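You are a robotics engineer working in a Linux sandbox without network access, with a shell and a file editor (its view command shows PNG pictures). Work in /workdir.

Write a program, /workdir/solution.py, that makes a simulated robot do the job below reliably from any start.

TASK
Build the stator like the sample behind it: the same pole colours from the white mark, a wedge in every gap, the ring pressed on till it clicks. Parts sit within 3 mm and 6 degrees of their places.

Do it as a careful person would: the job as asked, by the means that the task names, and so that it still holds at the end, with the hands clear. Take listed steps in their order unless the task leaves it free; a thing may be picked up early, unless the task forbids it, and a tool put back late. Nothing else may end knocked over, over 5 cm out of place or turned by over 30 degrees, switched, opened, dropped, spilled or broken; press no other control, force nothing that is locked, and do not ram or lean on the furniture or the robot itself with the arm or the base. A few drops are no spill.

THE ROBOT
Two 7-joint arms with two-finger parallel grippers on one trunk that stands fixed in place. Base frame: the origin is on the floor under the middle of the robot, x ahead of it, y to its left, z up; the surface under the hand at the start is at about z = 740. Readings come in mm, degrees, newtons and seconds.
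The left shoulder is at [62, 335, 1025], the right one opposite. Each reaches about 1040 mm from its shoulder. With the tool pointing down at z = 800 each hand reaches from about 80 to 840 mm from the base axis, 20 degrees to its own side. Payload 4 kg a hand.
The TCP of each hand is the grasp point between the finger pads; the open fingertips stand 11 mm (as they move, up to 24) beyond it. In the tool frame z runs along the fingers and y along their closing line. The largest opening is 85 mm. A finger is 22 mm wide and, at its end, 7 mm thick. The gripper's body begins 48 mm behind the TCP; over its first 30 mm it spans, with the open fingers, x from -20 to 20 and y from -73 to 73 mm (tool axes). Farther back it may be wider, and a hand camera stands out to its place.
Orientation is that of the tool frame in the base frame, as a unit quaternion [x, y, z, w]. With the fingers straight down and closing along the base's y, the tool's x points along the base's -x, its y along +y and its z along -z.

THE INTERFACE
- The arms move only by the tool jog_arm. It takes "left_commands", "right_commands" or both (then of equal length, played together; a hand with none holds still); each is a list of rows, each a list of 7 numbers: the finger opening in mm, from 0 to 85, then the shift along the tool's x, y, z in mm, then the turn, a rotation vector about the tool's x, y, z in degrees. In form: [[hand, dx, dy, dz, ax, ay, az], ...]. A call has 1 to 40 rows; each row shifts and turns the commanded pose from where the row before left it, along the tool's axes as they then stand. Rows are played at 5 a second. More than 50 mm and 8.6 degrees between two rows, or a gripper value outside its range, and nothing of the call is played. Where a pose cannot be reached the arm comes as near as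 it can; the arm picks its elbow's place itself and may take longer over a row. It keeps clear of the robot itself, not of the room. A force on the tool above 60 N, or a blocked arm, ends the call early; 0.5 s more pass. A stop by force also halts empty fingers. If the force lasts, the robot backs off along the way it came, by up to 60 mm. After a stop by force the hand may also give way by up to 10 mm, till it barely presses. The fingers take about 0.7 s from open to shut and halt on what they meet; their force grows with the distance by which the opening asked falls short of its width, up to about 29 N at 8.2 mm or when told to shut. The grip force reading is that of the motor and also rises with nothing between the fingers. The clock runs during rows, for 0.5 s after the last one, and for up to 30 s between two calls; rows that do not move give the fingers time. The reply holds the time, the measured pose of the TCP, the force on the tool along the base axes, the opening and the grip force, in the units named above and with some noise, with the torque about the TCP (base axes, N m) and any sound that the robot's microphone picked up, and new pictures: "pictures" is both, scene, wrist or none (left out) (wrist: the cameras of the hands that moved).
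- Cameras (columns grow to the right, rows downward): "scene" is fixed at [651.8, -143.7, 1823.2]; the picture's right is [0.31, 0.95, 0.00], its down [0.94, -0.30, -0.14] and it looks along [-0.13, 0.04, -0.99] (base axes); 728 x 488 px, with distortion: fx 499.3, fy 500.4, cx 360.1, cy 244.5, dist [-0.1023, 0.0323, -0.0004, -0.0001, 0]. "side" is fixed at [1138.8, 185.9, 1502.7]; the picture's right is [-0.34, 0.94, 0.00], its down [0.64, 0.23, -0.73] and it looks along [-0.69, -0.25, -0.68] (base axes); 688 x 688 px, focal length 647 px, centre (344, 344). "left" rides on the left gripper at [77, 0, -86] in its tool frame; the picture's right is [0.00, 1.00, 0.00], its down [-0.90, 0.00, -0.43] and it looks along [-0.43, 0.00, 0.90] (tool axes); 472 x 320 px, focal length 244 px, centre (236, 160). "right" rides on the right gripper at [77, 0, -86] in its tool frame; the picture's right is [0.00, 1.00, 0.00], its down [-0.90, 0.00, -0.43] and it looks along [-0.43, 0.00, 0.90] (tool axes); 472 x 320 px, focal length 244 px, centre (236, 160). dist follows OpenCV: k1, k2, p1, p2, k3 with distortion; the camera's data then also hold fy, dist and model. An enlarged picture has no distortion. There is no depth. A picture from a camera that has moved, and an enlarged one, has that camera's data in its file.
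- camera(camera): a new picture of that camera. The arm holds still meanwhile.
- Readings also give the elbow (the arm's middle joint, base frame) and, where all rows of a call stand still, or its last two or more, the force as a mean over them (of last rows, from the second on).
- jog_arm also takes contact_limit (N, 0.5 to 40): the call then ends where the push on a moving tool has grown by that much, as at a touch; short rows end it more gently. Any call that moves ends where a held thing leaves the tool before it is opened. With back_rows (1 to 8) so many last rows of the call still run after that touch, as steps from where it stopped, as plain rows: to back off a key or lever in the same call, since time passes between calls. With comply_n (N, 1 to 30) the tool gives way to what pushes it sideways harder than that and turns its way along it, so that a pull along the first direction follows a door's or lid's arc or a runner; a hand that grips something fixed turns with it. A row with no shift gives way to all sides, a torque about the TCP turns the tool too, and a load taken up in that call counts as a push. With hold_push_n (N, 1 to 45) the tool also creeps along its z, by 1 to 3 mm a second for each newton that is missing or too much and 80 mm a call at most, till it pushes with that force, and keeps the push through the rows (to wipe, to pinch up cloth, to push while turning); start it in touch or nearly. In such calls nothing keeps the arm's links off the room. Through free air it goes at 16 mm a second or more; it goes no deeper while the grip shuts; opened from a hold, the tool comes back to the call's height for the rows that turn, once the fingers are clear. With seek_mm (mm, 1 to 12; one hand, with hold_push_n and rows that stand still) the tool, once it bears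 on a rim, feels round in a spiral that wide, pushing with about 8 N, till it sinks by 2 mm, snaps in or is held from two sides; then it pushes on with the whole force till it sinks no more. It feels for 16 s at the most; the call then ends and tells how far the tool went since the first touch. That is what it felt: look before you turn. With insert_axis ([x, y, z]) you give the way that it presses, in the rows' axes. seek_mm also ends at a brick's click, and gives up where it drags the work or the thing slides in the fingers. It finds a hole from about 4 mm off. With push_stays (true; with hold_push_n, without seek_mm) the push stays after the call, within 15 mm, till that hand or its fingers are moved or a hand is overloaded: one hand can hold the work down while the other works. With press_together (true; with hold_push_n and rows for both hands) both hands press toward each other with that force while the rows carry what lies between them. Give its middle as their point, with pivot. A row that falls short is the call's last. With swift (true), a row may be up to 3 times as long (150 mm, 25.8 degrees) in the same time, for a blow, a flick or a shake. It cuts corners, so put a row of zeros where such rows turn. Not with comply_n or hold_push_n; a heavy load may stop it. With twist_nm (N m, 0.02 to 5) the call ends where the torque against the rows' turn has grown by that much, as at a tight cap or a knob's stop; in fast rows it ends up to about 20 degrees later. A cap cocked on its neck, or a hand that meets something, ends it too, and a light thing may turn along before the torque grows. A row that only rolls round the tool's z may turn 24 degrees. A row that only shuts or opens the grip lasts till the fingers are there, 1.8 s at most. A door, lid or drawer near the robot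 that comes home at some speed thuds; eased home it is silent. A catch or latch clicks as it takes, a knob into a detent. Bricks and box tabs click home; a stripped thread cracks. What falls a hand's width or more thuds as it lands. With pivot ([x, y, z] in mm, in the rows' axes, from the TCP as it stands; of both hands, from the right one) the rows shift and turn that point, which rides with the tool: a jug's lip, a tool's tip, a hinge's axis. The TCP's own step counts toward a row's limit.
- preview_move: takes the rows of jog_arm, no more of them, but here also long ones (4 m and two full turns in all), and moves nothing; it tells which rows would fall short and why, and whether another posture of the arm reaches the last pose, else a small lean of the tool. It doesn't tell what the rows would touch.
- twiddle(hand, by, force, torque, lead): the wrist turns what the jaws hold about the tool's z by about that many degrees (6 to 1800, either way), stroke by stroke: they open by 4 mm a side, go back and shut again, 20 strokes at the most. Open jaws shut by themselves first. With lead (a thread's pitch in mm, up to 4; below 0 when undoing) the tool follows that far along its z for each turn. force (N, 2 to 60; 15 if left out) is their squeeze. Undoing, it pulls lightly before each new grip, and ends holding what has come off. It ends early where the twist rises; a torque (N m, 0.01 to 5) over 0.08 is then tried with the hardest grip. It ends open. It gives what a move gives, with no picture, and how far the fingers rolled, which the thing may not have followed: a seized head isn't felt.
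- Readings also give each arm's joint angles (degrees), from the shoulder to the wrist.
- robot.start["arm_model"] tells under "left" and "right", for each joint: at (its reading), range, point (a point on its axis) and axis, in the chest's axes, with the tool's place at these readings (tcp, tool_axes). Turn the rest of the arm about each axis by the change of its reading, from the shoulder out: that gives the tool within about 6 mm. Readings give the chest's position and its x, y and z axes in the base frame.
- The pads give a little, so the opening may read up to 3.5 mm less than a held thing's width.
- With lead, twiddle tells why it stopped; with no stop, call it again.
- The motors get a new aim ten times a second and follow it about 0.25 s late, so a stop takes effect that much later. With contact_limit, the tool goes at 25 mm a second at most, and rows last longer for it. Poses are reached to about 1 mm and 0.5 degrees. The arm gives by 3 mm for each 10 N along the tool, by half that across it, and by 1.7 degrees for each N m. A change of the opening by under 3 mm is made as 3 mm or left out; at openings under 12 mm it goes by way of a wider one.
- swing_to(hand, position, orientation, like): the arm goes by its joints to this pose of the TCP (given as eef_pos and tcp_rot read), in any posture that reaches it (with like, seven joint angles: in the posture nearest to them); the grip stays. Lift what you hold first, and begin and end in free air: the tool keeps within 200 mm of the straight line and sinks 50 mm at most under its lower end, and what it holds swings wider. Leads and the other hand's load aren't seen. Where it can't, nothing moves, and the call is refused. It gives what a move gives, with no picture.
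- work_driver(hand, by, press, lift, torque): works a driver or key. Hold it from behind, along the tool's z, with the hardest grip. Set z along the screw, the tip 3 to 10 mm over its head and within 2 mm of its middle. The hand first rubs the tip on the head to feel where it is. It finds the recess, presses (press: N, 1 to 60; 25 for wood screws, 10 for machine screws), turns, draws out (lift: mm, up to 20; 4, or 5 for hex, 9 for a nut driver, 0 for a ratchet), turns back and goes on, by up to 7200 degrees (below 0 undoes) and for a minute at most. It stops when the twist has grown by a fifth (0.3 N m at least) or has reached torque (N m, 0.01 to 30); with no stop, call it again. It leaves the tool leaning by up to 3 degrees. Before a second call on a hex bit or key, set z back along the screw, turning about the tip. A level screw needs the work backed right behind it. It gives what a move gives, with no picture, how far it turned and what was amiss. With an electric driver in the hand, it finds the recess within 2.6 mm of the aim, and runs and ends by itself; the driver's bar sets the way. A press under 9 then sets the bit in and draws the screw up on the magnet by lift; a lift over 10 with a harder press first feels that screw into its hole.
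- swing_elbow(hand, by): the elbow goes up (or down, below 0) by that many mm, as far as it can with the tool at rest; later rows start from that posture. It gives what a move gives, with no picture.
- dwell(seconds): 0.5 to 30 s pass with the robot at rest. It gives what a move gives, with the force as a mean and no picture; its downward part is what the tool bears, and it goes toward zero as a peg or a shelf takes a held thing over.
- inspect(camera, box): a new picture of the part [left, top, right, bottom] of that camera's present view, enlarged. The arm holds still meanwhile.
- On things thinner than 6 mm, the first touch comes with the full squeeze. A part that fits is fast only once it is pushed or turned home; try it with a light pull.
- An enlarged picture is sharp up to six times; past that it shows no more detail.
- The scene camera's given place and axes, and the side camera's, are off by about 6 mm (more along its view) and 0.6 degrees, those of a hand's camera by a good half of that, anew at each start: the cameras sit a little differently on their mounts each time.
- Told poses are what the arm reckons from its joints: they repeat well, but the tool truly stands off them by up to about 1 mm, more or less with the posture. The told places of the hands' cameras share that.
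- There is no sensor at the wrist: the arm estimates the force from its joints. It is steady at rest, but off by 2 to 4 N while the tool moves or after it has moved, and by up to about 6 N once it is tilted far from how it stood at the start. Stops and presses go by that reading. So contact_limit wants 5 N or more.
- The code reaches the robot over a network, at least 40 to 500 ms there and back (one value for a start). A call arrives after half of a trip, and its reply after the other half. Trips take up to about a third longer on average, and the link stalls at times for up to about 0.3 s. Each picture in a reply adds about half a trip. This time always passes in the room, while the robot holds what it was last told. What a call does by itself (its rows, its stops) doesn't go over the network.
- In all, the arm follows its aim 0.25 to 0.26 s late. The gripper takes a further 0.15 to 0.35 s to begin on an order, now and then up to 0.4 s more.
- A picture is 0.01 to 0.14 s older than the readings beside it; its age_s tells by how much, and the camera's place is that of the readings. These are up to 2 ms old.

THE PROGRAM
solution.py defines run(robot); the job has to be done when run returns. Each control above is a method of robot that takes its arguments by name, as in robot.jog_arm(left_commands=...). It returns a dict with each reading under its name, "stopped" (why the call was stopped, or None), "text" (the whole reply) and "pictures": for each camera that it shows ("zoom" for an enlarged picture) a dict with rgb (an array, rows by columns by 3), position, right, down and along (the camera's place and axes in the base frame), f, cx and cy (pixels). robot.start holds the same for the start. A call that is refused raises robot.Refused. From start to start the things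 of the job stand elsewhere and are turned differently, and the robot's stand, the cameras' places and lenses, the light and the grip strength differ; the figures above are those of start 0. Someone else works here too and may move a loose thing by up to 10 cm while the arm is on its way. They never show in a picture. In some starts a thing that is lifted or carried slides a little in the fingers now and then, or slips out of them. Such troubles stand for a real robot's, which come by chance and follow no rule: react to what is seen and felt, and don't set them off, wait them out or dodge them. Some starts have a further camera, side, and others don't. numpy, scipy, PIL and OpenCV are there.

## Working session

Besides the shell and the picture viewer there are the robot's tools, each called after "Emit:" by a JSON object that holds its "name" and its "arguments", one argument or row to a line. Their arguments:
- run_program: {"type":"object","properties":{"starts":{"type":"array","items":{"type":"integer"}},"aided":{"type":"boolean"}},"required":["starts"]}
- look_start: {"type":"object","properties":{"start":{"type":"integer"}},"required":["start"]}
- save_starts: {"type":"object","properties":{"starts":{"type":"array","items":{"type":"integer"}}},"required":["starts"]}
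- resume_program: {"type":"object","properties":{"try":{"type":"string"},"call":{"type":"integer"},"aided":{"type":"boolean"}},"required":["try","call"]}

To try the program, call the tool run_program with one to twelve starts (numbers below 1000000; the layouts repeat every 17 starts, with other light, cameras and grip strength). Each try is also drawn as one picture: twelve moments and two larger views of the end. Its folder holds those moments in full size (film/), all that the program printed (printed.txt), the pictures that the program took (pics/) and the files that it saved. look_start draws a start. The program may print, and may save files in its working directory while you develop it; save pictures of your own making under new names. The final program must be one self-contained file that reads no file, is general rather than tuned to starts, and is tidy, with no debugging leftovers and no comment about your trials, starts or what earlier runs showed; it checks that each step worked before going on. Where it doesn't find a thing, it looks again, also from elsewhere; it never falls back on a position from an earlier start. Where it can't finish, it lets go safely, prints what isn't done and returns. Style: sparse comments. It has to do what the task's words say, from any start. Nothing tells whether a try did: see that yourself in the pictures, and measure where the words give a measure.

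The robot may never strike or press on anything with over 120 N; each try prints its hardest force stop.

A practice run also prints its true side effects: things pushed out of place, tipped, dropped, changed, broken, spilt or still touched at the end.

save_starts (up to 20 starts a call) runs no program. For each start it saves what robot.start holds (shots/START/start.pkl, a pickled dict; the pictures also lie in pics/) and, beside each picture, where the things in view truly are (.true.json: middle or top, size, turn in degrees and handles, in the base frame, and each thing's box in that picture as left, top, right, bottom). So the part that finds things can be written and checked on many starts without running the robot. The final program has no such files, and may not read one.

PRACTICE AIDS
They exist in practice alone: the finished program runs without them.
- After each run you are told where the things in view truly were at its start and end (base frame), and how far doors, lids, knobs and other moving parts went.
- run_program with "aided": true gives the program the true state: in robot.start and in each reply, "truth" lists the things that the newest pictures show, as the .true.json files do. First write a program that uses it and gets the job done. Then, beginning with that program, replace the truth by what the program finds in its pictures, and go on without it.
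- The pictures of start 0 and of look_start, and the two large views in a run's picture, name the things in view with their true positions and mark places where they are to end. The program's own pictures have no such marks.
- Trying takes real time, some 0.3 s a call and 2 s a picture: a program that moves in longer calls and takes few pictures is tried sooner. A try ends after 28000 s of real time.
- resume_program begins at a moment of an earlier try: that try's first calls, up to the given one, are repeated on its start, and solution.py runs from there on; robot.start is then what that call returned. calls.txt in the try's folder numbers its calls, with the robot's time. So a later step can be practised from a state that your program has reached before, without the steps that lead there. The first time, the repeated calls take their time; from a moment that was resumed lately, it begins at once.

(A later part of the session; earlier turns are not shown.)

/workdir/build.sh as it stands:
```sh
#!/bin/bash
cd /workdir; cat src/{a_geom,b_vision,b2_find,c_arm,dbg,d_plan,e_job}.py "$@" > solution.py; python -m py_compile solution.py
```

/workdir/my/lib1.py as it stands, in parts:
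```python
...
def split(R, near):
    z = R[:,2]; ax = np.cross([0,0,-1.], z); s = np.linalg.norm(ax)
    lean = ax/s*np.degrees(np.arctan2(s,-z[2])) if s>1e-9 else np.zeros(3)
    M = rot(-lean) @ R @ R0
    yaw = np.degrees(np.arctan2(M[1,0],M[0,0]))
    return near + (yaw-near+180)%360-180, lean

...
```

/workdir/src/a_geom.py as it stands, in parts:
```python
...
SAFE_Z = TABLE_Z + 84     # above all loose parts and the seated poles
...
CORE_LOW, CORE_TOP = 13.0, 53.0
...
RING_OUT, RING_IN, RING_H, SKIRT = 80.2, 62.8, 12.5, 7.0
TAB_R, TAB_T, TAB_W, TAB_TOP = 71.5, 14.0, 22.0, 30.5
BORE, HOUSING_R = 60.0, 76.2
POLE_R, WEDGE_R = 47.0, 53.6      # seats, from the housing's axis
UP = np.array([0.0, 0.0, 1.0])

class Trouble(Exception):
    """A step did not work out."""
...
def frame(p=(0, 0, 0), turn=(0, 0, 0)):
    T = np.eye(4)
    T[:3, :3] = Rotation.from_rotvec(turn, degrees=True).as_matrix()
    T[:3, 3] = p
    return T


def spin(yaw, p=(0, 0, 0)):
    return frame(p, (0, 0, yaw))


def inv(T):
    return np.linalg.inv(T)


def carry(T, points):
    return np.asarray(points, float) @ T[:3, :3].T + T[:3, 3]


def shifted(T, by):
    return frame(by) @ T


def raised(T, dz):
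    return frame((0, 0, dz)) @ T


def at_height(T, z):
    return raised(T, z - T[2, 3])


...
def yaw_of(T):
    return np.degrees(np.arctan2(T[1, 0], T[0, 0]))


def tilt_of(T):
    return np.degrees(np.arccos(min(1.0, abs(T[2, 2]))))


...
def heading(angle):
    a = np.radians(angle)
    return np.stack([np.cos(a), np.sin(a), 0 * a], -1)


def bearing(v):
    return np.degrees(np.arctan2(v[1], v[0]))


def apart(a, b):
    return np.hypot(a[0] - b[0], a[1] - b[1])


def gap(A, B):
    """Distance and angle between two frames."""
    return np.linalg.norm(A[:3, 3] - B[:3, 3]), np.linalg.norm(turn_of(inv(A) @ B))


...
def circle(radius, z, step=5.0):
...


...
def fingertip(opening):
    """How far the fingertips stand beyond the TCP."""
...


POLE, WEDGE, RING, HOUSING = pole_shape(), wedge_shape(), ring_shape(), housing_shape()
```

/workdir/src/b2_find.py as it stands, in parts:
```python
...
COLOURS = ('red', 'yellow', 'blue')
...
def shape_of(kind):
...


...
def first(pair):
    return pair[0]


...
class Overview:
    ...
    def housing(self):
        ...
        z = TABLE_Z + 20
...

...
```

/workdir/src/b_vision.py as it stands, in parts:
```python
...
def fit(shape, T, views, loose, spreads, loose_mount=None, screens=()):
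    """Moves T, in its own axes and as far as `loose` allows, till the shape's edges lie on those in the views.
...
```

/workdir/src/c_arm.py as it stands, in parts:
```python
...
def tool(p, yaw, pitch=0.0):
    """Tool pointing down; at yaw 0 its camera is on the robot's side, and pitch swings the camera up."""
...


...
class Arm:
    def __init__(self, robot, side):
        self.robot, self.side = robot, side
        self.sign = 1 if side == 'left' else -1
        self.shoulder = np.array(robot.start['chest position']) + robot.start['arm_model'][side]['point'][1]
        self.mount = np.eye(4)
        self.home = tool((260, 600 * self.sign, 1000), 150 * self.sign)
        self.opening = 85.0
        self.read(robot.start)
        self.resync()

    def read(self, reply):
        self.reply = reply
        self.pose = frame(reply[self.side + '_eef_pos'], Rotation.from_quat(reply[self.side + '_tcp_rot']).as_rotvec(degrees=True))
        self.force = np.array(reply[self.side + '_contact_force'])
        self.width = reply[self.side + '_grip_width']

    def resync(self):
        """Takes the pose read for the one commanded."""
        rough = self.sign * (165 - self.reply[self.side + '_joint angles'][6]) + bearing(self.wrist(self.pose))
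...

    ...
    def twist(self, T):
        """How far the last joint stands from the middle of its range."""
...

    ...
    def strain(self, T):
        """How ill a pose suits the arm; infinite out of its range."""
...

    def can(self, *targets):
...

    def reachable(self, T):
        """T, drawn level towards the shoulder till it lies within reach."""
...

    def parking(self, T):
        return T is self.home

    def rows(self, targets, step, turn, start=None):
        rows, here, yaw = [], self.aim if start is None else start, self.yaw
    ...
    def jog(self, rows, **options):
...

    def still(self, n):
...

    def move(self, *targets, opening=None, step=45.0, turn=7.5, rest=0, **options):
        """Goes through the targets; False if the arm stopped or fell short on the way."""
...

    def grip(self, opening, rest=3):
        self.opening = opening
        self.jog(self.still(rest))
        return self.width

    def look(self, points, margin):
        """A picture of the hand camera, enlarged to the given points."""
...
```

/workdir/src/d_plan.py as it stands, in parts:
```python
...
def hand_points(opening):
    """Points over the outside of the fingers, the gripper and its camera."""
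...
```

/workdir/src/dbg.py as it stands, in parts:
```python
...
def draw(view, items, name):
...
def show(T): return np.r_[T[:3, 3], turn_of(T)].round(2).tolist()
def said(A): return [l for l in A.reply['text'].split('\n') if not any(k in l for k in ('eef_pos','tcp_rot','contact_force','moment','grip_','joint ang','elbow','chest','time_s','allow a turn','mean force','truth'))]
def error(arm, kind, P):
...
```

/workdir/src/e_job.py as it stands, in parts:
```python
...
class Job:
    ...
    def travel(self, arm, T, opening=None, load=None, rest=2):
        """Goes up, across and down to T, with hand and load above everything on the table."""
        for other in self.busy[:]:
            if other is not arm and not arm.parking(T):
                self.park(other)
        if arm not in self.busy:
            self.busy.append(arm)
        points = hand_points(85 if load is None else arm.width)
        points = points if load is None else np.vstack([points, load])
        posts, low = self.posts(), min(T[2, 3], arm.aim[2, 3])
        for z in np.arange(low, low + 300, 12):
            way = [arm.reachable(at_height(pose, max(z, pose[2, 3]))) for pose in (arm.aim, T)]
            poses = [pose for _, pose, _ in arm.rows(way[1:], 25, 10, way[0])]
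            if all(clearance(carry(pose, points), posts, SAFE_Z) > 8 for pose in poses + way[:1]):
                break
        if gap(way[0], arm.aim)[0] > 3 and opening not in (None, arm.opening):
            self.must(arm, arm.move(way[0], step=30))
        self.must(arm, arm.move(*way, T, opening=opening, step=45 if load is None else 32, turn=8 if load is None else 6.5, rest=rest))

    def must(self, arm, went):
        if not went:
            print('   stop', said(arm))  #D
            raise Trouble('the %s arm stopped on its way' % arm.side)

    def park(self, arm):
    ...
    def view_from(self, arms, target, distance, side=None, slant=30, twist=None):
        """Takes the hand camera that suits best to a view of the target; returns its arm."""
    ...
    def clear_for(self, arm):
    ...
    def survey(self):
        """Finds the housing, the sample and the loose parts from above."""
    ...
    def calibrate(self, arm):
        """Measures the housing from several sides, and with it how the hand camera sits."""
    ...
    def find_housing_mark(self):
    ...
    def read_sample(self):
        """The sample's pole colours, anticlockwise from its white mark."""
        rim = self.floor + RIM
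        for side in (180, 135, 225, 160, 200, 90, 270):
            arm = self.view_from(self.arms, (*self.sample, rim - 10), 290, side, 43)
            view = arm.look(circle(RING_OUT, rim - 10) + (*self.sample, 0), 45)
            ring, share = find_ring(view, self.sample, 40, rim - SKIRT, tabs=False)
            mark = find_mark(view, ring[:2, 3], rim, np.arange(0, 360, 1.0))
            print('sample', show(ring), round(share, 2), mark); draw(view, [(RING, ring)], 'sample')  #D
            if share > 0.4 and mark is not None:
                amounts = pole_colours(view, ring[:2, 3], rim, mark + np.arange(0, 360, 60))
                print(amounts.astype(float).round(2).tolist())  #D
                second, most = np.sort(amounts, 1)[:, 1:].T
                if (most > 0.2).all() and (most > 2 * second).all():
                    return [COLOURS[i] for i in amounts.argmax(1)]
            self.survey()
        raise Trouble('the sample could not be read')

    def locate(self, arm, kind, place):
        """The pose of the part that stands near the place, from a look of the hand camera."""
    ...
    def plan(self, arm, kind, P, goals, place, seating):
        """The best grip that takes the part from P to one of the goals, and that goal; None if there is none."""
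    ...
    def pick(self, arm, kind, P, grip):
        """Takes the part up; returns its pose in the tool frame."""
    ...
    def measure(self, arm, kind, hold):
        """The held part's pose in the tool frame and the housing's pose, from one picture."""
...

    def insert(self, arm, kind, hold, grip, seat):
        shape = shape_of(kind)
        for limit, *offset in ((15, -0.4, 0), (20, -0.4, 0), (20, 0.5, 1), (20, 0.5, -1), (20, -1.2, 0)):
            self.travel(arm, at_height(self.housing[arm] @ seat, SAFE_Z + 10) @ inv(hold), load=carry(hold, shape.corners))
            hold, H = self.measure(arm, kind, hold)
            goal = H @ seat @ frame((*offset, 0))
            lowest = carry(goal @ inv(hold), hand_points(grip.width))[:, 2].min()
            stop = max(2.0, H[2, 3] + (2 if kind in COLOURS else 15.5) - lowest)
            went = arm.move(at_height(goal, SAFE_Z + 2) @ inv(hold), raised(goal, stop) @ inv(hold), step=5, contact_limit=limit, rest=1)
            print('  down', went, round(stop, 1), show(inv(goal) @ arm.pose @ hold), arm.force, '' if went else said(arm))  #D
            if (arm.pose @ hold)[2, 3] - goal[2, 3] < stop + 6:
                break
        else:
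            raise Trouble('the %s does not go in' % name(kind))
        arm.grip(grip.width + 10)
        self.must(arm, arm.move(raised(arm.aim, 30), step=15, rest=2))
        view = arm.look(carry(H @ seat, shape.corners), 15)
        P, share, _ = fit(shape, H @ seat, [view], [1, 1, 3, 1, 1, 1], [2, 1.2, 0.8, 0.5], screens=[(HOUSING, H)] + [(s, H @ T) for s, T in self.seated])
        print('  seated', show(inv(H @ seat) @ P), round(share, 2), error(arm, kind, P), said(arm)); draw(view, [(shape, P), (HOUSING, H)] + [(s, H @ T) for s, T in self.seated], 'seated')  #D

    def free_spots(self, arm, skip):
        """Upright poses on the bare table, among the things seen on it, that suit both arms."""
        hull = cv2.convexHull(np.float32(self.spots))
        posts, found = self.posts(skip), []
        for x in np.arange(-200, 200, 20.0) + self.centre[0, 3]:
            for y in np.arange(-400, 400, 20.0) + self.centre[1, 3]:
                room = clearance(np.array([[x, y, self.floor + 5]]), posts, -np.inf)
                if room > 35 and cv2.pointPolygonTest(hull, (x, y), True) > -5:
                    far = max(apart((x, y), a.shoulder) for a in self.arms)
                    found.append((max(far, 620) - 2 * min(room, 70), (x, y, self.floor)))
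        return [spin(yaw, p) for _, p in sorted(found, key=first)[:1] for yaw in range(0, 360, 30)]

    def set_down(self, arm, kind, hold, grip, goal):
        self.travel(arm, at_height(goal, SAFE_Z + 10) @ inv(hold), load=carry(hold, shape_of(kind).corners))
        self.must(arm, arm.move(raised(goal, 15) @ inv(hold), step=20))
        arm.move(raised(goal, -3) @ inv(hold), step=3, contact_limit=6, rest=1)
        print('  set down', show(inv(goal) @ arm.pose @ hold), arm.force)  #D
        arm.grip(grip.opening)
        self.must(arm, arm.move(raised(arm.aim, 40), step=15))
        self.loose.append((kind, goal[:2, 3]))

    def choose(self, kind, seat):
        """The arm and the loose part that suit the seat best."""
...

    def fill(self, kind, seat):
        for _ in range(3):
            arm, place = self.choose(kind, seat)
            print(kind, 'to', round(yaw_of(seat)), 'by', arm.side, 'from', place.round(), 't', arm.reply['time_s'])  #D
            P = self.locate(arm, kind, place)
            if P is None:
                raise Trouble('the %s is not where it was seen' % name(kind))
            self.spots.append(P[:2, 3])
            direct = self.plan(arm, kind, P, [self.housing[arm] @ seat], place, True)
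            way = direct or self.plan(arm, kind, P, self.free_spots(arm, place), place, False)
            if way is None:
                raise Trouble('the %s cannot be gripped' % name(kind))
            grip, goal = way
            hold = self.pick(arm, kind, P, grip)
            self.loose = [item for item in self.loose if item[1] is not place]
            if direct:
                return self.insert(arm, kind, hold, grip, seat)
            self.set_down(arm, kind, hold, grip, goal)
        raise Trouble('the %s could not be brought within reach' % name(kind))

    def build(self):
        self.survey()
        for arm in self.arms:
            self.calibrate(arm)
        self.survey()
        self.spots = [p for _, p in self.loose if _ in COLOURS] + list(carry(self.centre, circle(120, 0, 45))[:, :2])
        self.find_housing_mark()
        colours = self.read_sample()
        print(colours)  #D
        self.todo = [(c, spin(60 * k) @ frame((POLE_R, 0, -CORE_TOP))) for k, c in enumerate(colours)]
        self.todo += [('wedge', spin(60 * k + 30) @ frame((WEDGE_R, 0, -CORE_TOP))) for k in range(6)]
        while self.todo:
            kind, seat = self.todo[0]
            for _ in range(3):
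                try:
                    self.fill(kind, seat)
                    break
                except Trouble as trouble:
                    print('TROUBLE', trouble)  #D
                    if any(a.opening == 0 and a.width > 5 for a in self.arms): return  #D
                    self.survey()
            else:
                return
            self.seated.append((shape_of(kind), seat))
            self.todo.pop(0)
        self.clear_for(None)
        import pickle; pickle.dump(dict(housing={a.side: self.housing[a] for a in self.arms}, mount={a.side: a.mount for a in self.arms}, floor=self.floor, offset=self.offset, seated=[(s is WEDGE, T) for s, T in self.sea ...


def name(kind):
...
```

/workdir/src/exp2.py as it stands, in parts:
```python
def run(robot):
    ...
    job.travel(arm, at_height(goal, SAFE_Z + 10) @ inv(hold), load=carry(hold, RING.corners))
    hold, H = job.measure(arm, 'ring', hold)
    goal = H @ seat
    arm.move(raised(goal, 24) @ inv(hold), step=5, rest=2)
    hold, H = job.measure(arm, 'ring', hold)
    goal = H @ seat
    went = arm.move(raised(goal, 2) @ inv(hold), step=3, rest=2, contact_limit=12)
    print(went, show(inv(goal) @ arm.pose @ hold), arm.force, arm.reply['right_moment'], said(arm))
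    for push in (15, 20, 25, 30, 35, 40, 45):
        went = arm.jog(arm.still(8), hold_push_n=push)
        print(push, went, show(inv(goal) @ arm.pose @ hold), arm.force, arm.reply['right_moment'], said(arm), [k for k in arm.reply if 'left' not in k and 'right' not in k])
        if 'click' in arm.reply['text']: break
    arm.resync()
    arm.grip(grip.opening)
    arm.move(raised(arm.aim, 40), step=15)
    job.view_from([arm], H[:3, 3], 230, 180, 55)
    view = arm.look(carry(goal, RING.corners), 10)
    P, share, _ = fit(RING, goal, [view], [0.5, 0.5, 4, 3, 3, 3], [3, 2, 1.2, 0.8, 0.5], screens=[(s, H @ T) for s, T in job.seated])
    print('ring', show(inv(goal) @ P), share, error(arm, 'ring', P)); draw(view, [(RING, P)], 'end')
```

Emit:
{"name": "resume_program", "arguments": {
  "try": "009_start0",
  "call": 238,
  "aided": true
}}

```text
start 0: the program ran to its end; ended at 572 s after 28 calls; force stops 0; side effects: none; picture: runs/011_start0/film.png
truly, at the start (base frame, mm): red pole middle [645.0, 89.0, 773.0], turned -60.0 degrees; coil wedge middle [383.0, -382.0, 766.0], turned -93.0 degrees; yellow pole middle [415.0, -97.0, 773.0], turned -172.0 degrees; coil wedge middle [414.0, -307.0, 766.0], turned -86.0 degrees; blue pole middle [412.0, 75.0, 773.0], turned 157.0 degrees; coil wedge middle [396.0, -506.0, 766.0], turned 164.0 degrees; red pole middle [628.0, 213.0, 773.0], turned 143.0 degrees; coil wedge middle [428.0, -370.0, 766.0], turned -9.0 degrees; yellow pole middle [507.0, -13.0, 773.0], turned 60.0 degrees; coil wedge middle [500.0, -286.0, 766.0], turned 76.0 degrees; blue pole middle [514.0, 109.0, 773.0], turned 163.0 degrees; coil wedge middle [496.0, -476.0, 766.0], turned -138.0 degrees; locking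 ring middle [693.0, -388.0, 756.0], turned -112.0 degrees
truly, at the end (base frame, mm): red pole middle [603.0, -170.0, 787.0], turned 0.0 degrees; coil wedge middle [508.0, -197.0, 780.0], turned -149.0 degrees; yellow pole middle [531.0, -211.0, 787.0], turned -118.0 degrees; coil wedge middle [555.0, -223.0, 780.0], turned -90.0 degrees; blue pole middle [579.0, -212.0, 787.0], turned -60.0 degrees; coil wedge middle [602.0, -143.0, 780.0], turned 30.0 degrees; red pole middle [508.0, -170.0, 787.0], turned -180.0 degrees; coil wedge middle [602.0, -196.0, 780.0], turned -30.0 degrees; yellow pole middle [579.0, -129.0, 787.0], turned 60.0 degrees; coil wedge middle [555.0, -116.0, 780.0], turned 90.0 degrees; blue pole middle [531.0, -129.0, 787.0], turned 120.0 degrees; coil wedge middle [508.0, -143.0, 780.0], turned 150.0 degrees; locking ring middle [555.0, -170.0, 818.0], turned 90.0 degrees; sample stator middle [784.0, -87.0, 815.0], turned -88.0 degrees
survey [ 4. -2.] [779. -87.] [('r', 694, -382)]
  locate ring [693.88, -388.01, 740.85, -0.0, 0.03, 68.76] 0.66 ERR [0.9, -0.0, 0.4] -179 tilt 0
  plan 0.0 w 22.0 tilt 0 twist -115 50
  hover [693.45, -388.78, 740.75, 0.0, 0.02, 68.34] 0.76 1.0 ERR [0.5, -0.8, 0.2] -180 tilt 0
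  grip 21.9 [-0.7 -0.7  3. ] [1.02, -1.64, -1.05, 0.27, 0.02, 0.1]
  measure [0.62, -0.78, -0.19, 0.06, -0.32, -0.43] 0.91 1.0 H [-0.04, -0.08, -0.06, 0.0, 0.0, 0.01] 0.92 21.9 [-1.  -0.6  1.3]
  measure [0.06, -0.25, -0.04, -0.07, 0.13, -0.05] 0.9 1.0 H [0.03, 0.2, 0.02, -0.0, 0.0, 0.0] 0.97 21.9 [-0.2 -2.3  0.9]
True [-0.17, 0.55, 2.86, -0.02, -0.08, -0.36] [-1.4  1.9  4.3] [0.08, 0.04, -0.04] []
15 True [-0.33, 0.65, 2.7, 0.14, -0.57, -0.53] [-3.9  1.4 14. ] [-0.21, -0.03, -0.08] [] ['stopped', 'text', 'time_s', 'chest position', 'chest axes', 'truth', 'pictures']
20 True [-0.58, 0.9, 2.2, 0.22, -0.49, -0.53] [-5.9 -0.6 18.8] [-0.17, 0.05, -0.08] [] ['stopped', 'text', 'time_s', 'chest position', 'chest axes', 'truth', 'pictures']
25 True [-0.58, 1.0, 2.2, 0.22, -0.49, -0.53] [-7.3 -1.6 23.9] [-0.16, 0.13, -0.1] [] ['stopped', 'text', 'time_s', 'chest position', 'chest axes', 'truth', 'pictures']
30 True [-0.58, 1.0, 2.2, 0.22, -0.49, -0.53] [-8.8 -2.7 28.9] [-0.16, 0.17, -0.12] [] ['stopped', 'text', 'time_s', 'chest position', 'chest axes', 'truth', 'pictures']
35 True [-0.64, 1.05, 2.09, 0.3, -0.41, -0.61] [-9.7 -2.6 33.7] [-0.13, 0.17, -0.1] [] ['stopped', 'text', 'time_s', 'chest position', 'chest axes', 'truth', 'pictures']
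40 True [-0.95, 1.48, 1.38, 0.46, -0.24, -0.45] [-11.5  -3.9  40. ] [-0.1, 0.23, -0.06] [] ['stopped', 'text', 'time_s', 'chest position', 'chest axes', 'truth', 'pictures']
45 True [-1.25, 1.87, -2.02, 0.46, -0.24, -0.61] [-11.8  -6.8  43.2] [0.22, 0.13, -0.17] [] ['stopped', 'text', 'time_s', 'chest position', 'chest axes', 'truth', 'pictures']
ring [0.16, -0.21, 2.31, 0.56, 0.05, -0.27] 0.8389350771903992 ERR [-0.1, -0.7, -0.5] 180 tilt 0
```

```bash
cd /workdir; python - <<'E'
s=open('src/exp2.py').read()
a=s.index("    for push in (15"); b=s.index("    job.view_from([arm], H[:3, 3], 230")
s=s[:a]+'''    arm.grip(grip.opening)
    arm.move(raised(arm.aim, 40), step=15)
    L, R = job.arms
    def tip(a, side):
        return tool(carry(job.housing[a], (0, 0, TAB_TOP - SKIRT + 24)) + (0, side * TAB_R, 0), -90 * a.sign)
    def state(tag, a, side):
        print(tag, a.side, show(shifted(a.pose, -tip(a, side)[:3, 3]))[:3], a.force, a.reply[a.side + '_moment'], said(a))
    for side in (1, -1):
        job.travel(R, raised(tip(R, side), 15), opening=0)
        R.move(raised(tip(R, side), -3), step=3, contact_limit=8); state('touch', R, side)
        for push in (25, 42):
            R.jog(R.still(8), hold_push_n=push); state(push, R, side)
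        R.resync()
        R.move(raised(tip(R, side), 15), step=10)
    job.busy = []
    job.travel(L, raised(tip(L, 1), 15), opening=0); state('hover', L, 1)
    for a in (L, R):
        a.move(raised(tip(a, a.sign), -3), step=3, contact_limit=8); state('touch', a, a.sign)
    robot.camera(camera='side')
    for push in (10, 15, 20, 25, 30, 40):
        reply = robot.jog_arm(left_commands=L.still(8), right_commands=R.still(8), hold_push_n=push)
        for a in (L, R):
            a.read(reply); state(push, a, a.sign)
        if 'click' in reply['text']: break
    for a in (L, R):
        a.resync(); a.move(raised(a.aim, 30), step=10)
    job.busy = [L, R]
'''+s[b:]
open('src/exp2.py','w').write(s)
E
./build.sh src/x_resume.py src/exp2.py
```

```text
(no output)
```

Emit:
{"name": "resume_program", "arguments": {
  "try": "009_start0",
  "call": 238,
  "aided": true
}}

```text
start 0: the program ran to its end; ended at 614 s after 44 calls; force stops 0; side effects: none; picture: runs/012_start0/film.png
truly, at the start (base frame, mm): red pole middle [645.0, 89.0, 773.0], turned -60.0 degrees; coil wedge middle [383.0, -382.0, 766.0], turned -93.0 degrees; yellow pole middle [415.0, -97.0, 773.0], turned -172.0 degrees; coil wedge middle [414.0, -307.0, 766.0], turned -86.0 degrees; blue pole middle [412.0, 75.0, 773.0], turned 157.0 degrees; coil wedge middle [396.0, -506.0, 766.0], turned 164.0 degrees; red pole middle [628.0, 213.0, 773.0], turned 143.0 degrees; coil wedge middle [428.0, -370.0, 766.0], turned -9.0 degrees; yellow pole middle [507.0, -13.0, 773.0], turned 60.0 degrees; coil wedge middle [500.0, -286.0, 766.0], turned 76.0 degrees; blue pole middle [514.0, 109.0, 773.0], turned 163.0 degrees; coil wedge middle [496.0, -476.0, 766.0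], turned -138.0 degrees; locking ring middle [693.0, -388.0, 756.0], turned -112.0 degrees
truly, at the end (base frame, mm): red pole middle [603.0, -170.0, 787.0], turned 0.0 degrees; coil wedge middle [508.0, -197.0, 780.0], turned -149.0 degrees; yellow pole middle [531.0, -211.0, 787.0], turned -118.0 degrees; coil wedge middle [554.0, -223.0, 780.0], turned -90.0 degrees; blue pole middle [579.0, -211.0, 787.0], turned -60.0 degrees; coil wedge middle [602.0, -143.0, 780.0], turned 30.0 degrees; red pole middle [508.0, -170.0, 787.0], turned -180.0 degrees; coil wedge middle [602.0, -196.0, 780.0], turned -30.0 degrees; yellow pole middle [579.0, -129.0, 787.0], turned 60.0 degrees; coil wedge middle [555.0, -116.0, 780.0], turned 90.0 degrees; blue pole middle [531.0, -129.0, 787.0], turned 120.0 degrees; coil wedge middle [508.0, -143.0, 780.0], turned 150.0 degrees; locking ring middle [555.0, -170.0, 818.0], turned 75.0 degrees; sample stator middle [784.0, -87.0, 815.0], turned -88.0 degrees
0.63 1.0 ERR [1.2, -0.1, 0.6] 180 tilt 0
  grip 21.9 [-1.   0.   2.8] [1.35, -1.5, -1.33, 0.24, -0.15, 0.36]
  measure [-0.41, -0.45, -0.37, -0.13, -0.37, -0.14] 0.88 1.0 H [0.02, 0.13, -0.0, 0.0, -0.0, 0.01] 0.92 21.9 [-0.2  0.1  2. ]
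  measure [0.37, 0.54, -0.04, 0.05, -0.34, 0.73] 0.82 1.0 H [-0.25, 0.14, 0.01, 0.0, -0.0, -0.0] 0.94 21.9 [-1.8  1.4  0.5]
True [0.29, 1.22, 3.39, 0.21, -0.43, -0.1] [-3.   1.1  3.9] [0.07, -0.18, -0.02] []
touch right [2.16, -0.09, 2.93] [-0.9 -1.3  2.8] [0.31, -0.1, -0.03] ["stopped in row 6 (right hand): the force on the tool changed by as much as was asked; the commanded pose now lies on the row's line, as far along as the tool got"]
25 right [2.26, 0.21, 1.73] [-6.9 -3.6 24.2] [0.17, -0.05, -0.05] []
42 right [2.36, 0.31, 1.63] [-12.6  -6.1  42. ] [-0.01, 0.07, -0.06] []
touch right [-0.44, 16.81, -9.07] [0.3 3.  2.6] [-0.03, -0.14, -0.02] ["stopped in row 4 (right hand): the force on the tool changed by as much as was asked; the commanded pose now lies on the row's line, as far along as the tool got"]
25 right [-0.34, 17.01, -10.97] [-8.6 -0.3 25.3] [0.27, -0.21, 0.12] []
42 right [-0.24, 16.91, -11.27] [-14.9  -2.1  42.9] [0.46, -0.15, 0.15] []
hover left [-1.1, -0.04, 16.66] [0.2 0.2 1.1] [0.04, 0.14, -0.07] []
touch left [-0.7, -0.14, 2.46] [-1.1  0.8  5.8] [-0.01, 0.02, 0.12] []
touch right [0.06, 17.11, -10.87] [-0.3 -0.7  1.9] [0.54, -0.02, -0.03] ["stopped in row 4 (right hand): the force on the tool changed by as much as was asked; the commanded pose now lies on the row's line, as far along as the tool got"]
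10 left [-0.2, -0.14, 1.46] [-2.2  3.   9.8] [0.13, 0.1, 0.12] []
10 right [0.16, 17.31, -10.97] [-2.8 -2.2 10.2] [0.55, 0.0, -0.01] []
15 left [-0.0, 0.06, 0.96] [-3.7  4.  14.4] [0.12, 0.15, 0.06] []
15 right [0.16, 17.51, -10.97] [-4.6 -2.5 15.4] [0.56, 0.02, -0.05] []
20 left [-0.0, -0.04, 0.86] [-4.9  4.8 19.8] [0.15, 0.2, 0.07] []
20 right [0.06, 17.41, -11.07] [-5.7 -2.2 20.2] [0.59, 0.02, -0.02] []
25 left [-0.0, -0.04, 0.86] [-6.2  5.8 25.2] [0.18, 0.25, 0.07] []
25 right [0.06, 17.41, -11.17] [-6.9 -2.7 23.6] [0.61, 0.02, 0.01] []
30 left [-0.0, -0.04, 0.86] [-7.1  6.4 29.2] [0.22, 0.25, 0.06] []
30 right [0.06, 17.41, -11.17] [-9.6 -4.7 30.8] [0.66, 0.05, 0.02] []
40 left [-0.0, -0.04, 0.76] [-9.3  8.  40.1] [0.31, 0.31, 0.07] []
40 right [0.06, 17.31, -11.37] [-12.7  -5.9  40.9] [0.73, 0.11, 0.05] []
ring [0.05, -0.14, 1.77, 0.2, -0.4, 1.31] 0.6838516592979431 ERR [0.4, -0.4, -1.1] -164 tilt 0
```

```bash
cd /workdir; python - <<'E'
s=open('src/exp2.py').read()
s=s.replace('''        R.resync()
        R.move(raised(tip(R, side), 15), step=10)
''','''        R.move(raised(R.aim, 50), step=10, rest=2); state('up', R, side); print(show(inv(R.aim) @ R.pose))
        R.resync()
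''').replace("a.resync(); a.move(raised(a.aim, 30), step=10)","a.move(raised(a.aim, 50), step=10, rest=2); a.resync()").replace("    job.busy = []\n","    R.move(raised(tip(R, -1), 15), rest=2); job.busy = []\n")
open('src/exp2.py','w').write(s)
E
./build.sh src/x_resume.py src/exp2.py
```

```text
(no output)
```

Emit:
{"name": "resume_program", "arguments": {
  "try": "009_start0",
  "call": 238,
  "aided": true
}}

```text
start 0: the program ran to its end; ended at 620 s after 45 calls; force stops 0; side effects: none; picture: runs/013_start0/film.png
truly, at the start (base frame, mm): red pole middle [645.0, 89.0, 773.0], turned -60.0 degrees; coil wedge middle [383.0, -382.0, 766.0], turned -93.0 degrees; yellow pole middle [415.0, -97.0, 773.0], turned -172.0 degrees; coil wedge middle [414.0, -307.0, 766.0], turned -86.0 degrees; blue pole middle [412.0, 75.0, 773.0], turned 157.0 degrees; coil wedge middle [396.0, -506.0, 766.0], turned 164.0 degrees; red pole middle [628.0, 213.0, 773.0], turned 143.0 degrees; coil wedge middle [428.0, -370.0, 766.0], turned -9.0 degrees; yellow pole middle [507.0, -13.0, 773.0], turned 60.0 degrees; coil wedge middle [500.0, -286.0, 766.0], turned 76.0 degrees; blue pole middle [514.0, 109.0, 773.0], turned 163.0 degrees; coil wedge middle [496.0, -476.0, 766.0], turned -138.0 degrees; locking ring middle [693.0, -388.0, 756.0], turned -112.0 degrees
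truly, at the end (base frame, mm): red pole middle [603.0, -170.0, 787.0], turned 0.0 degrees; coil wedge middle [508.0, -197.0, 780.0], turned -149.0 degrees; yellow pole middle [531.0, -211.0, 787.0], turned -118.0 degrees; coil wedge middle [555.0, -223.0, 780.0], turned -90.0 degrees; blue pole middle [579.0, -212.0, 787.0], turned -60.0 degrees; coil wedge middle [602.0, -143.0, 780.0], turned 30.0 degrees; red pole middle [508.0, -170.0, 787.0], turned -180.0 degrees; coil wedge middle [602.0, -196.0, 780.0], turned -30.0 degrees; yellow pole middle [579.0, -129.0, 787.0], turned 60.0 degrees; coil wedge middle [555.0, -116.0, 780.0], turned 90.0 degrees; blue pole middle [531.0, -129.0, 787.0], turned 120.0 degrees; coil wedge middle [508.0, -143.0, 780.0], turned 150.0 degrees; locking ring middle [555.0, -170.0, 817.0], turned 91.0 degrees; sample stator middle [784.0, -87.0, 815.0], turned -88.0 degrees
1.6  1.1  5.1] [1.03, -2.01, -1.61, 0.08, -0.11, -0.08]
  measure [0.58, -0.62, -0.1, -0.05, -0.23, -0.03] 0.94 1.0 H [0.01, 0.1, -0.01, 0.0, -0.0, 0.01] 0.85 21.9 [ 0.1 -1.4  1. ]
  measure [0.27, -0.02, -0.15, 0.01, -0.32, -0.11] 0.83 1.0 H [0.02, -0.09, -0.04, 0.0, 0.0, -0.0] 0.97 21.9 [-1.2 -0.4  2.3]
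True [0.18, 0.97, 2.66, 0.26, -0.15, -0.13] [-1.4  1.5  2.2] [0.03, 0.09, -0.14] []
touch right [2.26, -0.49, 1.83] [-2.4 -0.1 10.2] [0.2, -0.08, 0.03] []
25 right [2.36, -0.39, 1.73] [-7.  -2.4 25. ] [0.08, 0.05, 0.02] []
42 right [2.46, -0.29, 1.63] [-12.9  -5.2  42.9] [-0.05, 0.2, -0.01] []
up right [1.46, -1.29, 27.03] [-0.2 -1.   0.9] [0.33, -0.13, -0.01] []
[1.29, -1.46, 19.97, 0.32, -0.0, 0.32]
touch right [0.56, 0.01, 2.83] [ 0.2 -1.2  4.6] [0.34, -0.08, 0.09] ["stopped in row 6 (right hand): the force on the tool changed by as much as was asked; the commanded pose now lies on the row's line, as far along as the tool got"]
25 right [1.26, -0.09, 1.53] [-6.1 -1.5 24.3] [0.17, -0.08, 0.09] []
42 right [1.36, -0.09, 1.43] [-11.6  -2.8  41.8] [0.22, 0.04, 0.11] []
up right [0.26, -0.09, 29.53] [-2.7  0.7  3.2] [0.08, -0.43, -0.14] []
[0.07, 0.4, 23.3, -0.32, 0.0, -0.16]
hover left [-0.8, -0.44, 16.46] [ 0.6 -1.1  1. ] [0.02, 0.19, 0.08] []
touch left [-0.5, -0.64, 1.86] [0.3 0.3 5. ] [0.09, 0.16, 0.02] []
touch right [0.26, 0.01, 2.93] [0.1 1.  3.7] [-0.01, -0.1, 0.11] ["stopped in row 6 (right hand): the force on the tool changed by as much as was asked; the commanded pose now lies on the row's line, as far along as the tool got"]
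10 left [-0.4, -0.84, 1.76] [-1.2  1.4 10.1] [0.11, 0.12, -0.01] []
10 right [0.46, 0.11, 2.83] [-1.6  0.6  9.8] [-0.01, -0.05, 0.11] []
15 left [-0.5, -0.74, 0.76] [-2.9  2.2 15.8] [0.21, 0.17, -0.01] ['heard: snap']
15 right [0.36, -0.09, 1.63] [-3.  -0.8 14.8] [0.18, 0.05, 0.15] ['heard: snap']
20 left [-0.5, -0.74, 0.76] [-3.7  2.7 19.9] [0.24, 0.18, -0.01] []
20 right [0.36, 0.01, 1.63] [-4.6 -1.1 20. ] [0.18, 0.09, 0.15] []
25 left [-0.5, -0.74, 0.76] [-4.8  3.6 25.3] [0.3, 0.22, -0.02] []
25 right [0.36, 0.01, 1.63] [-5.9 -1.5 25.1] [0.16, 0.15, 0.14] []
30 left [-0.5, -0.74, 0.76] [-5.6  4.3 29.2] [0.33, 0.24, -0.02] []
30 right [0.36, 0.01, 1.53] [-7.5 -1.8 30.3] [0.13, 0.21, 0.16] []
40 left [-0.5, -0.64, 0.66] [-7.7  6.1 40.1] [0.43, 0.3, -0.04] []
40 right [0.36, 0.01, 1.53] [-10.4  -2.5  40.4] [0.11, 0.28, 0.16] []
ring [0.29, -0.33, 0.83, 0.31, -0.23, 0.79] 0.8301954865455627 ERR [-0.1, -0.4, -1.0] 180 tilt 0
```

```bash
cd /workdir; python - <<'E'
s=open('src/c_arm.py').read()
s=s.replace('''        self.width = reply[self.side + '_grip_width']
''','''        self.width = reply[self.side + '_grip_width']
        self.heard += [line for line in reply['text'].split('\\n') if line.startswith('heard')]
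''').replace('''        self.opening = 85.0
''','''        self.opening = 85.0
        self.heard = []
''').replace('''    def parking(self, T):
        return T is self.home

''','')
s=s.replace('''    def grip(self, opening, rest=3):''','''    def rise(self, height):
        """Goes straight up into free air, where the pose read is the one commanded."""
        self.move(self.reachable(raised(self.aim, height)), step=15, rest=2)
        self.resync()

    def grip(self, opening, rest=3):''')
open('src/c_arm.py','w').write(s)

s=open('src/e_job.py').read()
s=s.replace('''        for other in self.busy[:]:
            if other is not arm and not arm.parking(T):
                self.park(other)
        if arm not in self.busy:''','''        if arm not in self.busy:''')
s=s.replace('''rest=rest))

    def must''','''rest=rest))
        if rest and gap(arm.pose, T)[0] > 2.5:
            print('   off', show(inv(T) @ arm.pose))  #D
            arm.resync()
            self.must(arm, arm.move(T, step=15, rest=rest))

    def must''')
a=s.index("    def insert(self"); b=s.index("    def free_spots")
s=s[:a]+'''    def insert(self, arm, kind, hold, grip, seat):
        shape = shape_of(kind)
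        inward, least, over = {'wedge': (0.3, 2, 15.5), 'ring': (0, 2, 1)}.get(kind, (0.4, 2, 2))
        for limit, x, y in ((15, 0, 0), (20, 0, 0), (20, 0.9, 1), (20, 0.9, -1), (20, -0.8, 0)):
            self.travel(arm, at_height(self.housing[arm] @ seat, SAFE_Z + 10) @ inv(hold), load=carry(hold, shape.corners))
            hold, H = self.measure(arm, kind, hold)
            goal = H @ seat @ frame((x - inward, y, 0))
            lowest = carry(goal @ inv(hold), hand_points(grip.width))[:, 2].min()
            stop = max(least, H[2, 3] + over - lowest)
            went = arm.move(at_height(goal, SAFE_Z + 2) @ inv(hold), raised(goal, stop) @ inv(hold), step=5, contact_limit=limit, rest=1)
            print('  down', went, round(stop, 1), show(inv(goal) @ arm.pose @ hold), arm.force, arm.width, '' if went else said(arm))  #D
            if (arm.pose @ hold)[2, 3] - goal[2, 3] < stop + (2.5 if kind == 'ring' else 6):
                break
        else:
            raise Trouble('the %s does not go in' % name(kind))
        arm.grip(grip.width + 10)
        arm.rise(30)
        view = arm.look(carry(H @ seat, shape.corners), 15)
        P, share, _ = fit(shape, H @ seat, [view], [1, 1, 3, 1, 1, 1], [2, 1.2, 0.8, 0.5], screens=[(HOUSING, H)] + [(s, H @ T) for s, T in self.seated])
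        print('  seated', show(inv(H @ seat) @ P), round(share, 2), error(arm, kind, P), said(arm)); draw(view, [(shape, P), (HOUSING, H)] + [(s, H @ T) for s, T in self.seated], 'seated')  #D

    def press_poses(self, arm):
        """Poses for the shut fingers on the ring's tab on the arm's side, the best first."""
        H = self.housing[arm]
        outward = H[:3, 1] * np.sign(H[1, 1]) * arm.sign
        tab = H[:3, 3] + outward * TAB_R + UP * (TAB_TOP - RING_SEAT)
        options = []
        for direction in (bearing(outward), bearing(arm.shoulder - tab)):
            for lean in range(0, 31, 6):
                for yaw in range(-30, 31, 15):
                    T = frame(tab, heading(direction + 90) * lean) @ tool((0, 0, 0), bearing(-outward) + yaw)
                    T = raised(T @ frame((0, 0, -fingertip(0))), 7 * np.sin(np.radians(lean)))
                    room = ((carry(T, hand_points(0)) - H[:3, 3]) @ outward).min()
                    options.append((arm.strain(raised(T, 30)) + (max(0, 35 - room) / 5) ** 2, T))
        return [T for cost, T in sorted(options, key=first)[:8] if cost < np.inf]

    def press(self):
        """Presses both tabs of the ring at once; True if it clicked."""
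        for arm in self.arms[::-1]:
            T = next((T for T in self.press_poses(arm) if arm.can(raised(T, 30), raised(T, -3))), None)
            if T is None:
                raise Trouble('the %s hand cannot reach the ring' % arm.side)
            print('  press', arm.side, round(tilt_of(T)), round(arm.twist(T)))  #D
            self.travel(arm, raised(T, 16), opening=0)
        for arm in self.arms:
            arm.move(raised(arm.aim, -13), step=3, contact_limit=8)
            print('  touch', arm.side, arm.pose[:3, 3], arm.force)  #D
        for push in (22, 35):
            reply = self.robot.jog_arm(**{a.side + '_commands': a.still(10) for a in self.arms}, hold_push_n=push)
            for arm in self.arms:
                arm.read(reply)
                print('  push', push, arm.side, arm.pose[:3, 3], arm.force, said(arm))  #D
            if self.clicked():
                break
        rows = {a.side + '_commands': [[0.0, *(a.pose[2, :3] * 8), 0, 0, 0]] * 8 + a.still(2) for a in self.arms}
        reply = self.robot.jog_arm(**rows)
        for arm in self.arms:
            arm.read(reply)
            arm.resync()
        return self.clicked()

    def clicked(self):
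        return any('snap' in sound or 'click' in sound for arm in self.arms for sound in arm.heard)

'''+s[b:]
s=s.replace("        self.must(arm, arm.move(raised(arm.aim, 40), step=15))\n        self.loose.append((kind, goal[:2, 3]))","        arm.rise(30)\n        self.loose.insert(0, (kind, goal[:2, 3]))")
a=s.index("    def fill(self"); b=s.index("        import pickle")
s=s[:a]+'''    def fill(self, kind):
        """Brings a part to one of the open seats of its kind; returns that seat."""
        seats = [seat for k, seat in self.todo if k == kind]
        for _ in range(3):
            arm, place = self.choose(kind, seats[0])
            print(kind, 'to', round(yaw_of(seats[0])), 'by', arm.side, 'from', place.round(), 't', arm.reply['time_s'])  #D
            P = self.locate(arm, kind, place)
            if P is None:
                raise Trouble('the %s is not where it was seen' % name(kind))
            self.spots.append(P[:2, 3])
            for seat in seats + [None]:
                goals = self.free_spots(arm, place) if seat is None else [self.housing[arm] @ seat @ spin(a) for a in (0, 180)[:1 + (kind == 'ring')]]
                way = self.plan(arm, kind, P, goals, place, seat is not None)
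                if way:
                    break
            else:
                raise Trouble('the %s cannot be gripped' % name(kind))
            grip, goal = way
            hold = self.pick(arm, kind, P, grip)
            self.loose = [item for item in self.loose if item[1] is not place]
            if seat is not None:
                self.insert(arm, kind, hold, grip, inv(self.housing[arm]) @ goal)
                return seat
            self.set_down(arm, kind, hold, grip, goal)
        raise Trouble('the %s could not be brought within reach' % name(kind))

    def build(self):
        self.survey()
        for arm in self.arms:
            self.calibrate(arm)
        self.survey()
        self.spots = [p for _, p in self.loose if _ in COLOURS] + list(carry(self.centre, circle(120, 0, 45))[:, :2])
        self.find_housing_mark()
        colours = self.read_sample()
        print(colours)  #D
        self.todo = [(c, spin(60 * k) @ frame((POLE_R, 0, -CORE_TOP))) for k, c in enumerate(colours)]
        self.todo.sort(key=lambda item: -apart((self.housing[self.arms[0]] @ item[1])[:2, 3], self.arms[0].shoulder))
        self.todo += [('wedge', spin(60 * k + 30) @ frame((WEDGE_R, 0, -CORE_TOP))) for k in range(6)]
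        self.todo += [('ring', spin(90, (0, 0, -RING_SEAT)))]
        while self.todo:
            kind = self.todo[0][0]
            for _ in range(3):
                try:
                    seat = self.fill(kind)
                    break
                except Trouble as trouble:
                    print('TROUBLE', trouble, [(a.width, a.heard) for a in self.arms])  #D
                    if any(a.opening == 0 and a.width > 5 for a in self.arms): return  #D
                    self.survey()
            else:
                return
            self.seated.append((shape_of(kind), seat))
            self.todo = [item for item in self.todo if item[1] is not seat]
        print('heard', [a.heard for a in self.arms])  #D
        for arm in self.arms:
            arm.heard = []
        print('CLICK', self.press())  #D
        self.clear_for(None)
'''+s[b:]
s=s.replace("        import pickle; pickle.dump(","    def dump(self):  #D\n        import pickle; pickle.dump(").replace("        self.find_housing_mark()\n","        self.find_housing_mark()\n        self.dump()  #D\n")
s=s.replace("rim - SKIRT, tabs=False","rim - RING_SEAT, tabs=False")
open('src/e_job.py','w').write(s)
s=open('src/a_geom.py').read()
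s=s.replace("POLE_R, WEDGE_R = 47.0, 53.6      # seats, from the housing's axis","POLE_R, WEDGE_R = 47.0, 53.6      # seats, from the housing's axis\nRING_SEAT = 5.8                   # foot of the seated ring under the housing's top")
open('src/a_geom.py','w').write(s)
E
./build.sh
```

```text
(no output)
```

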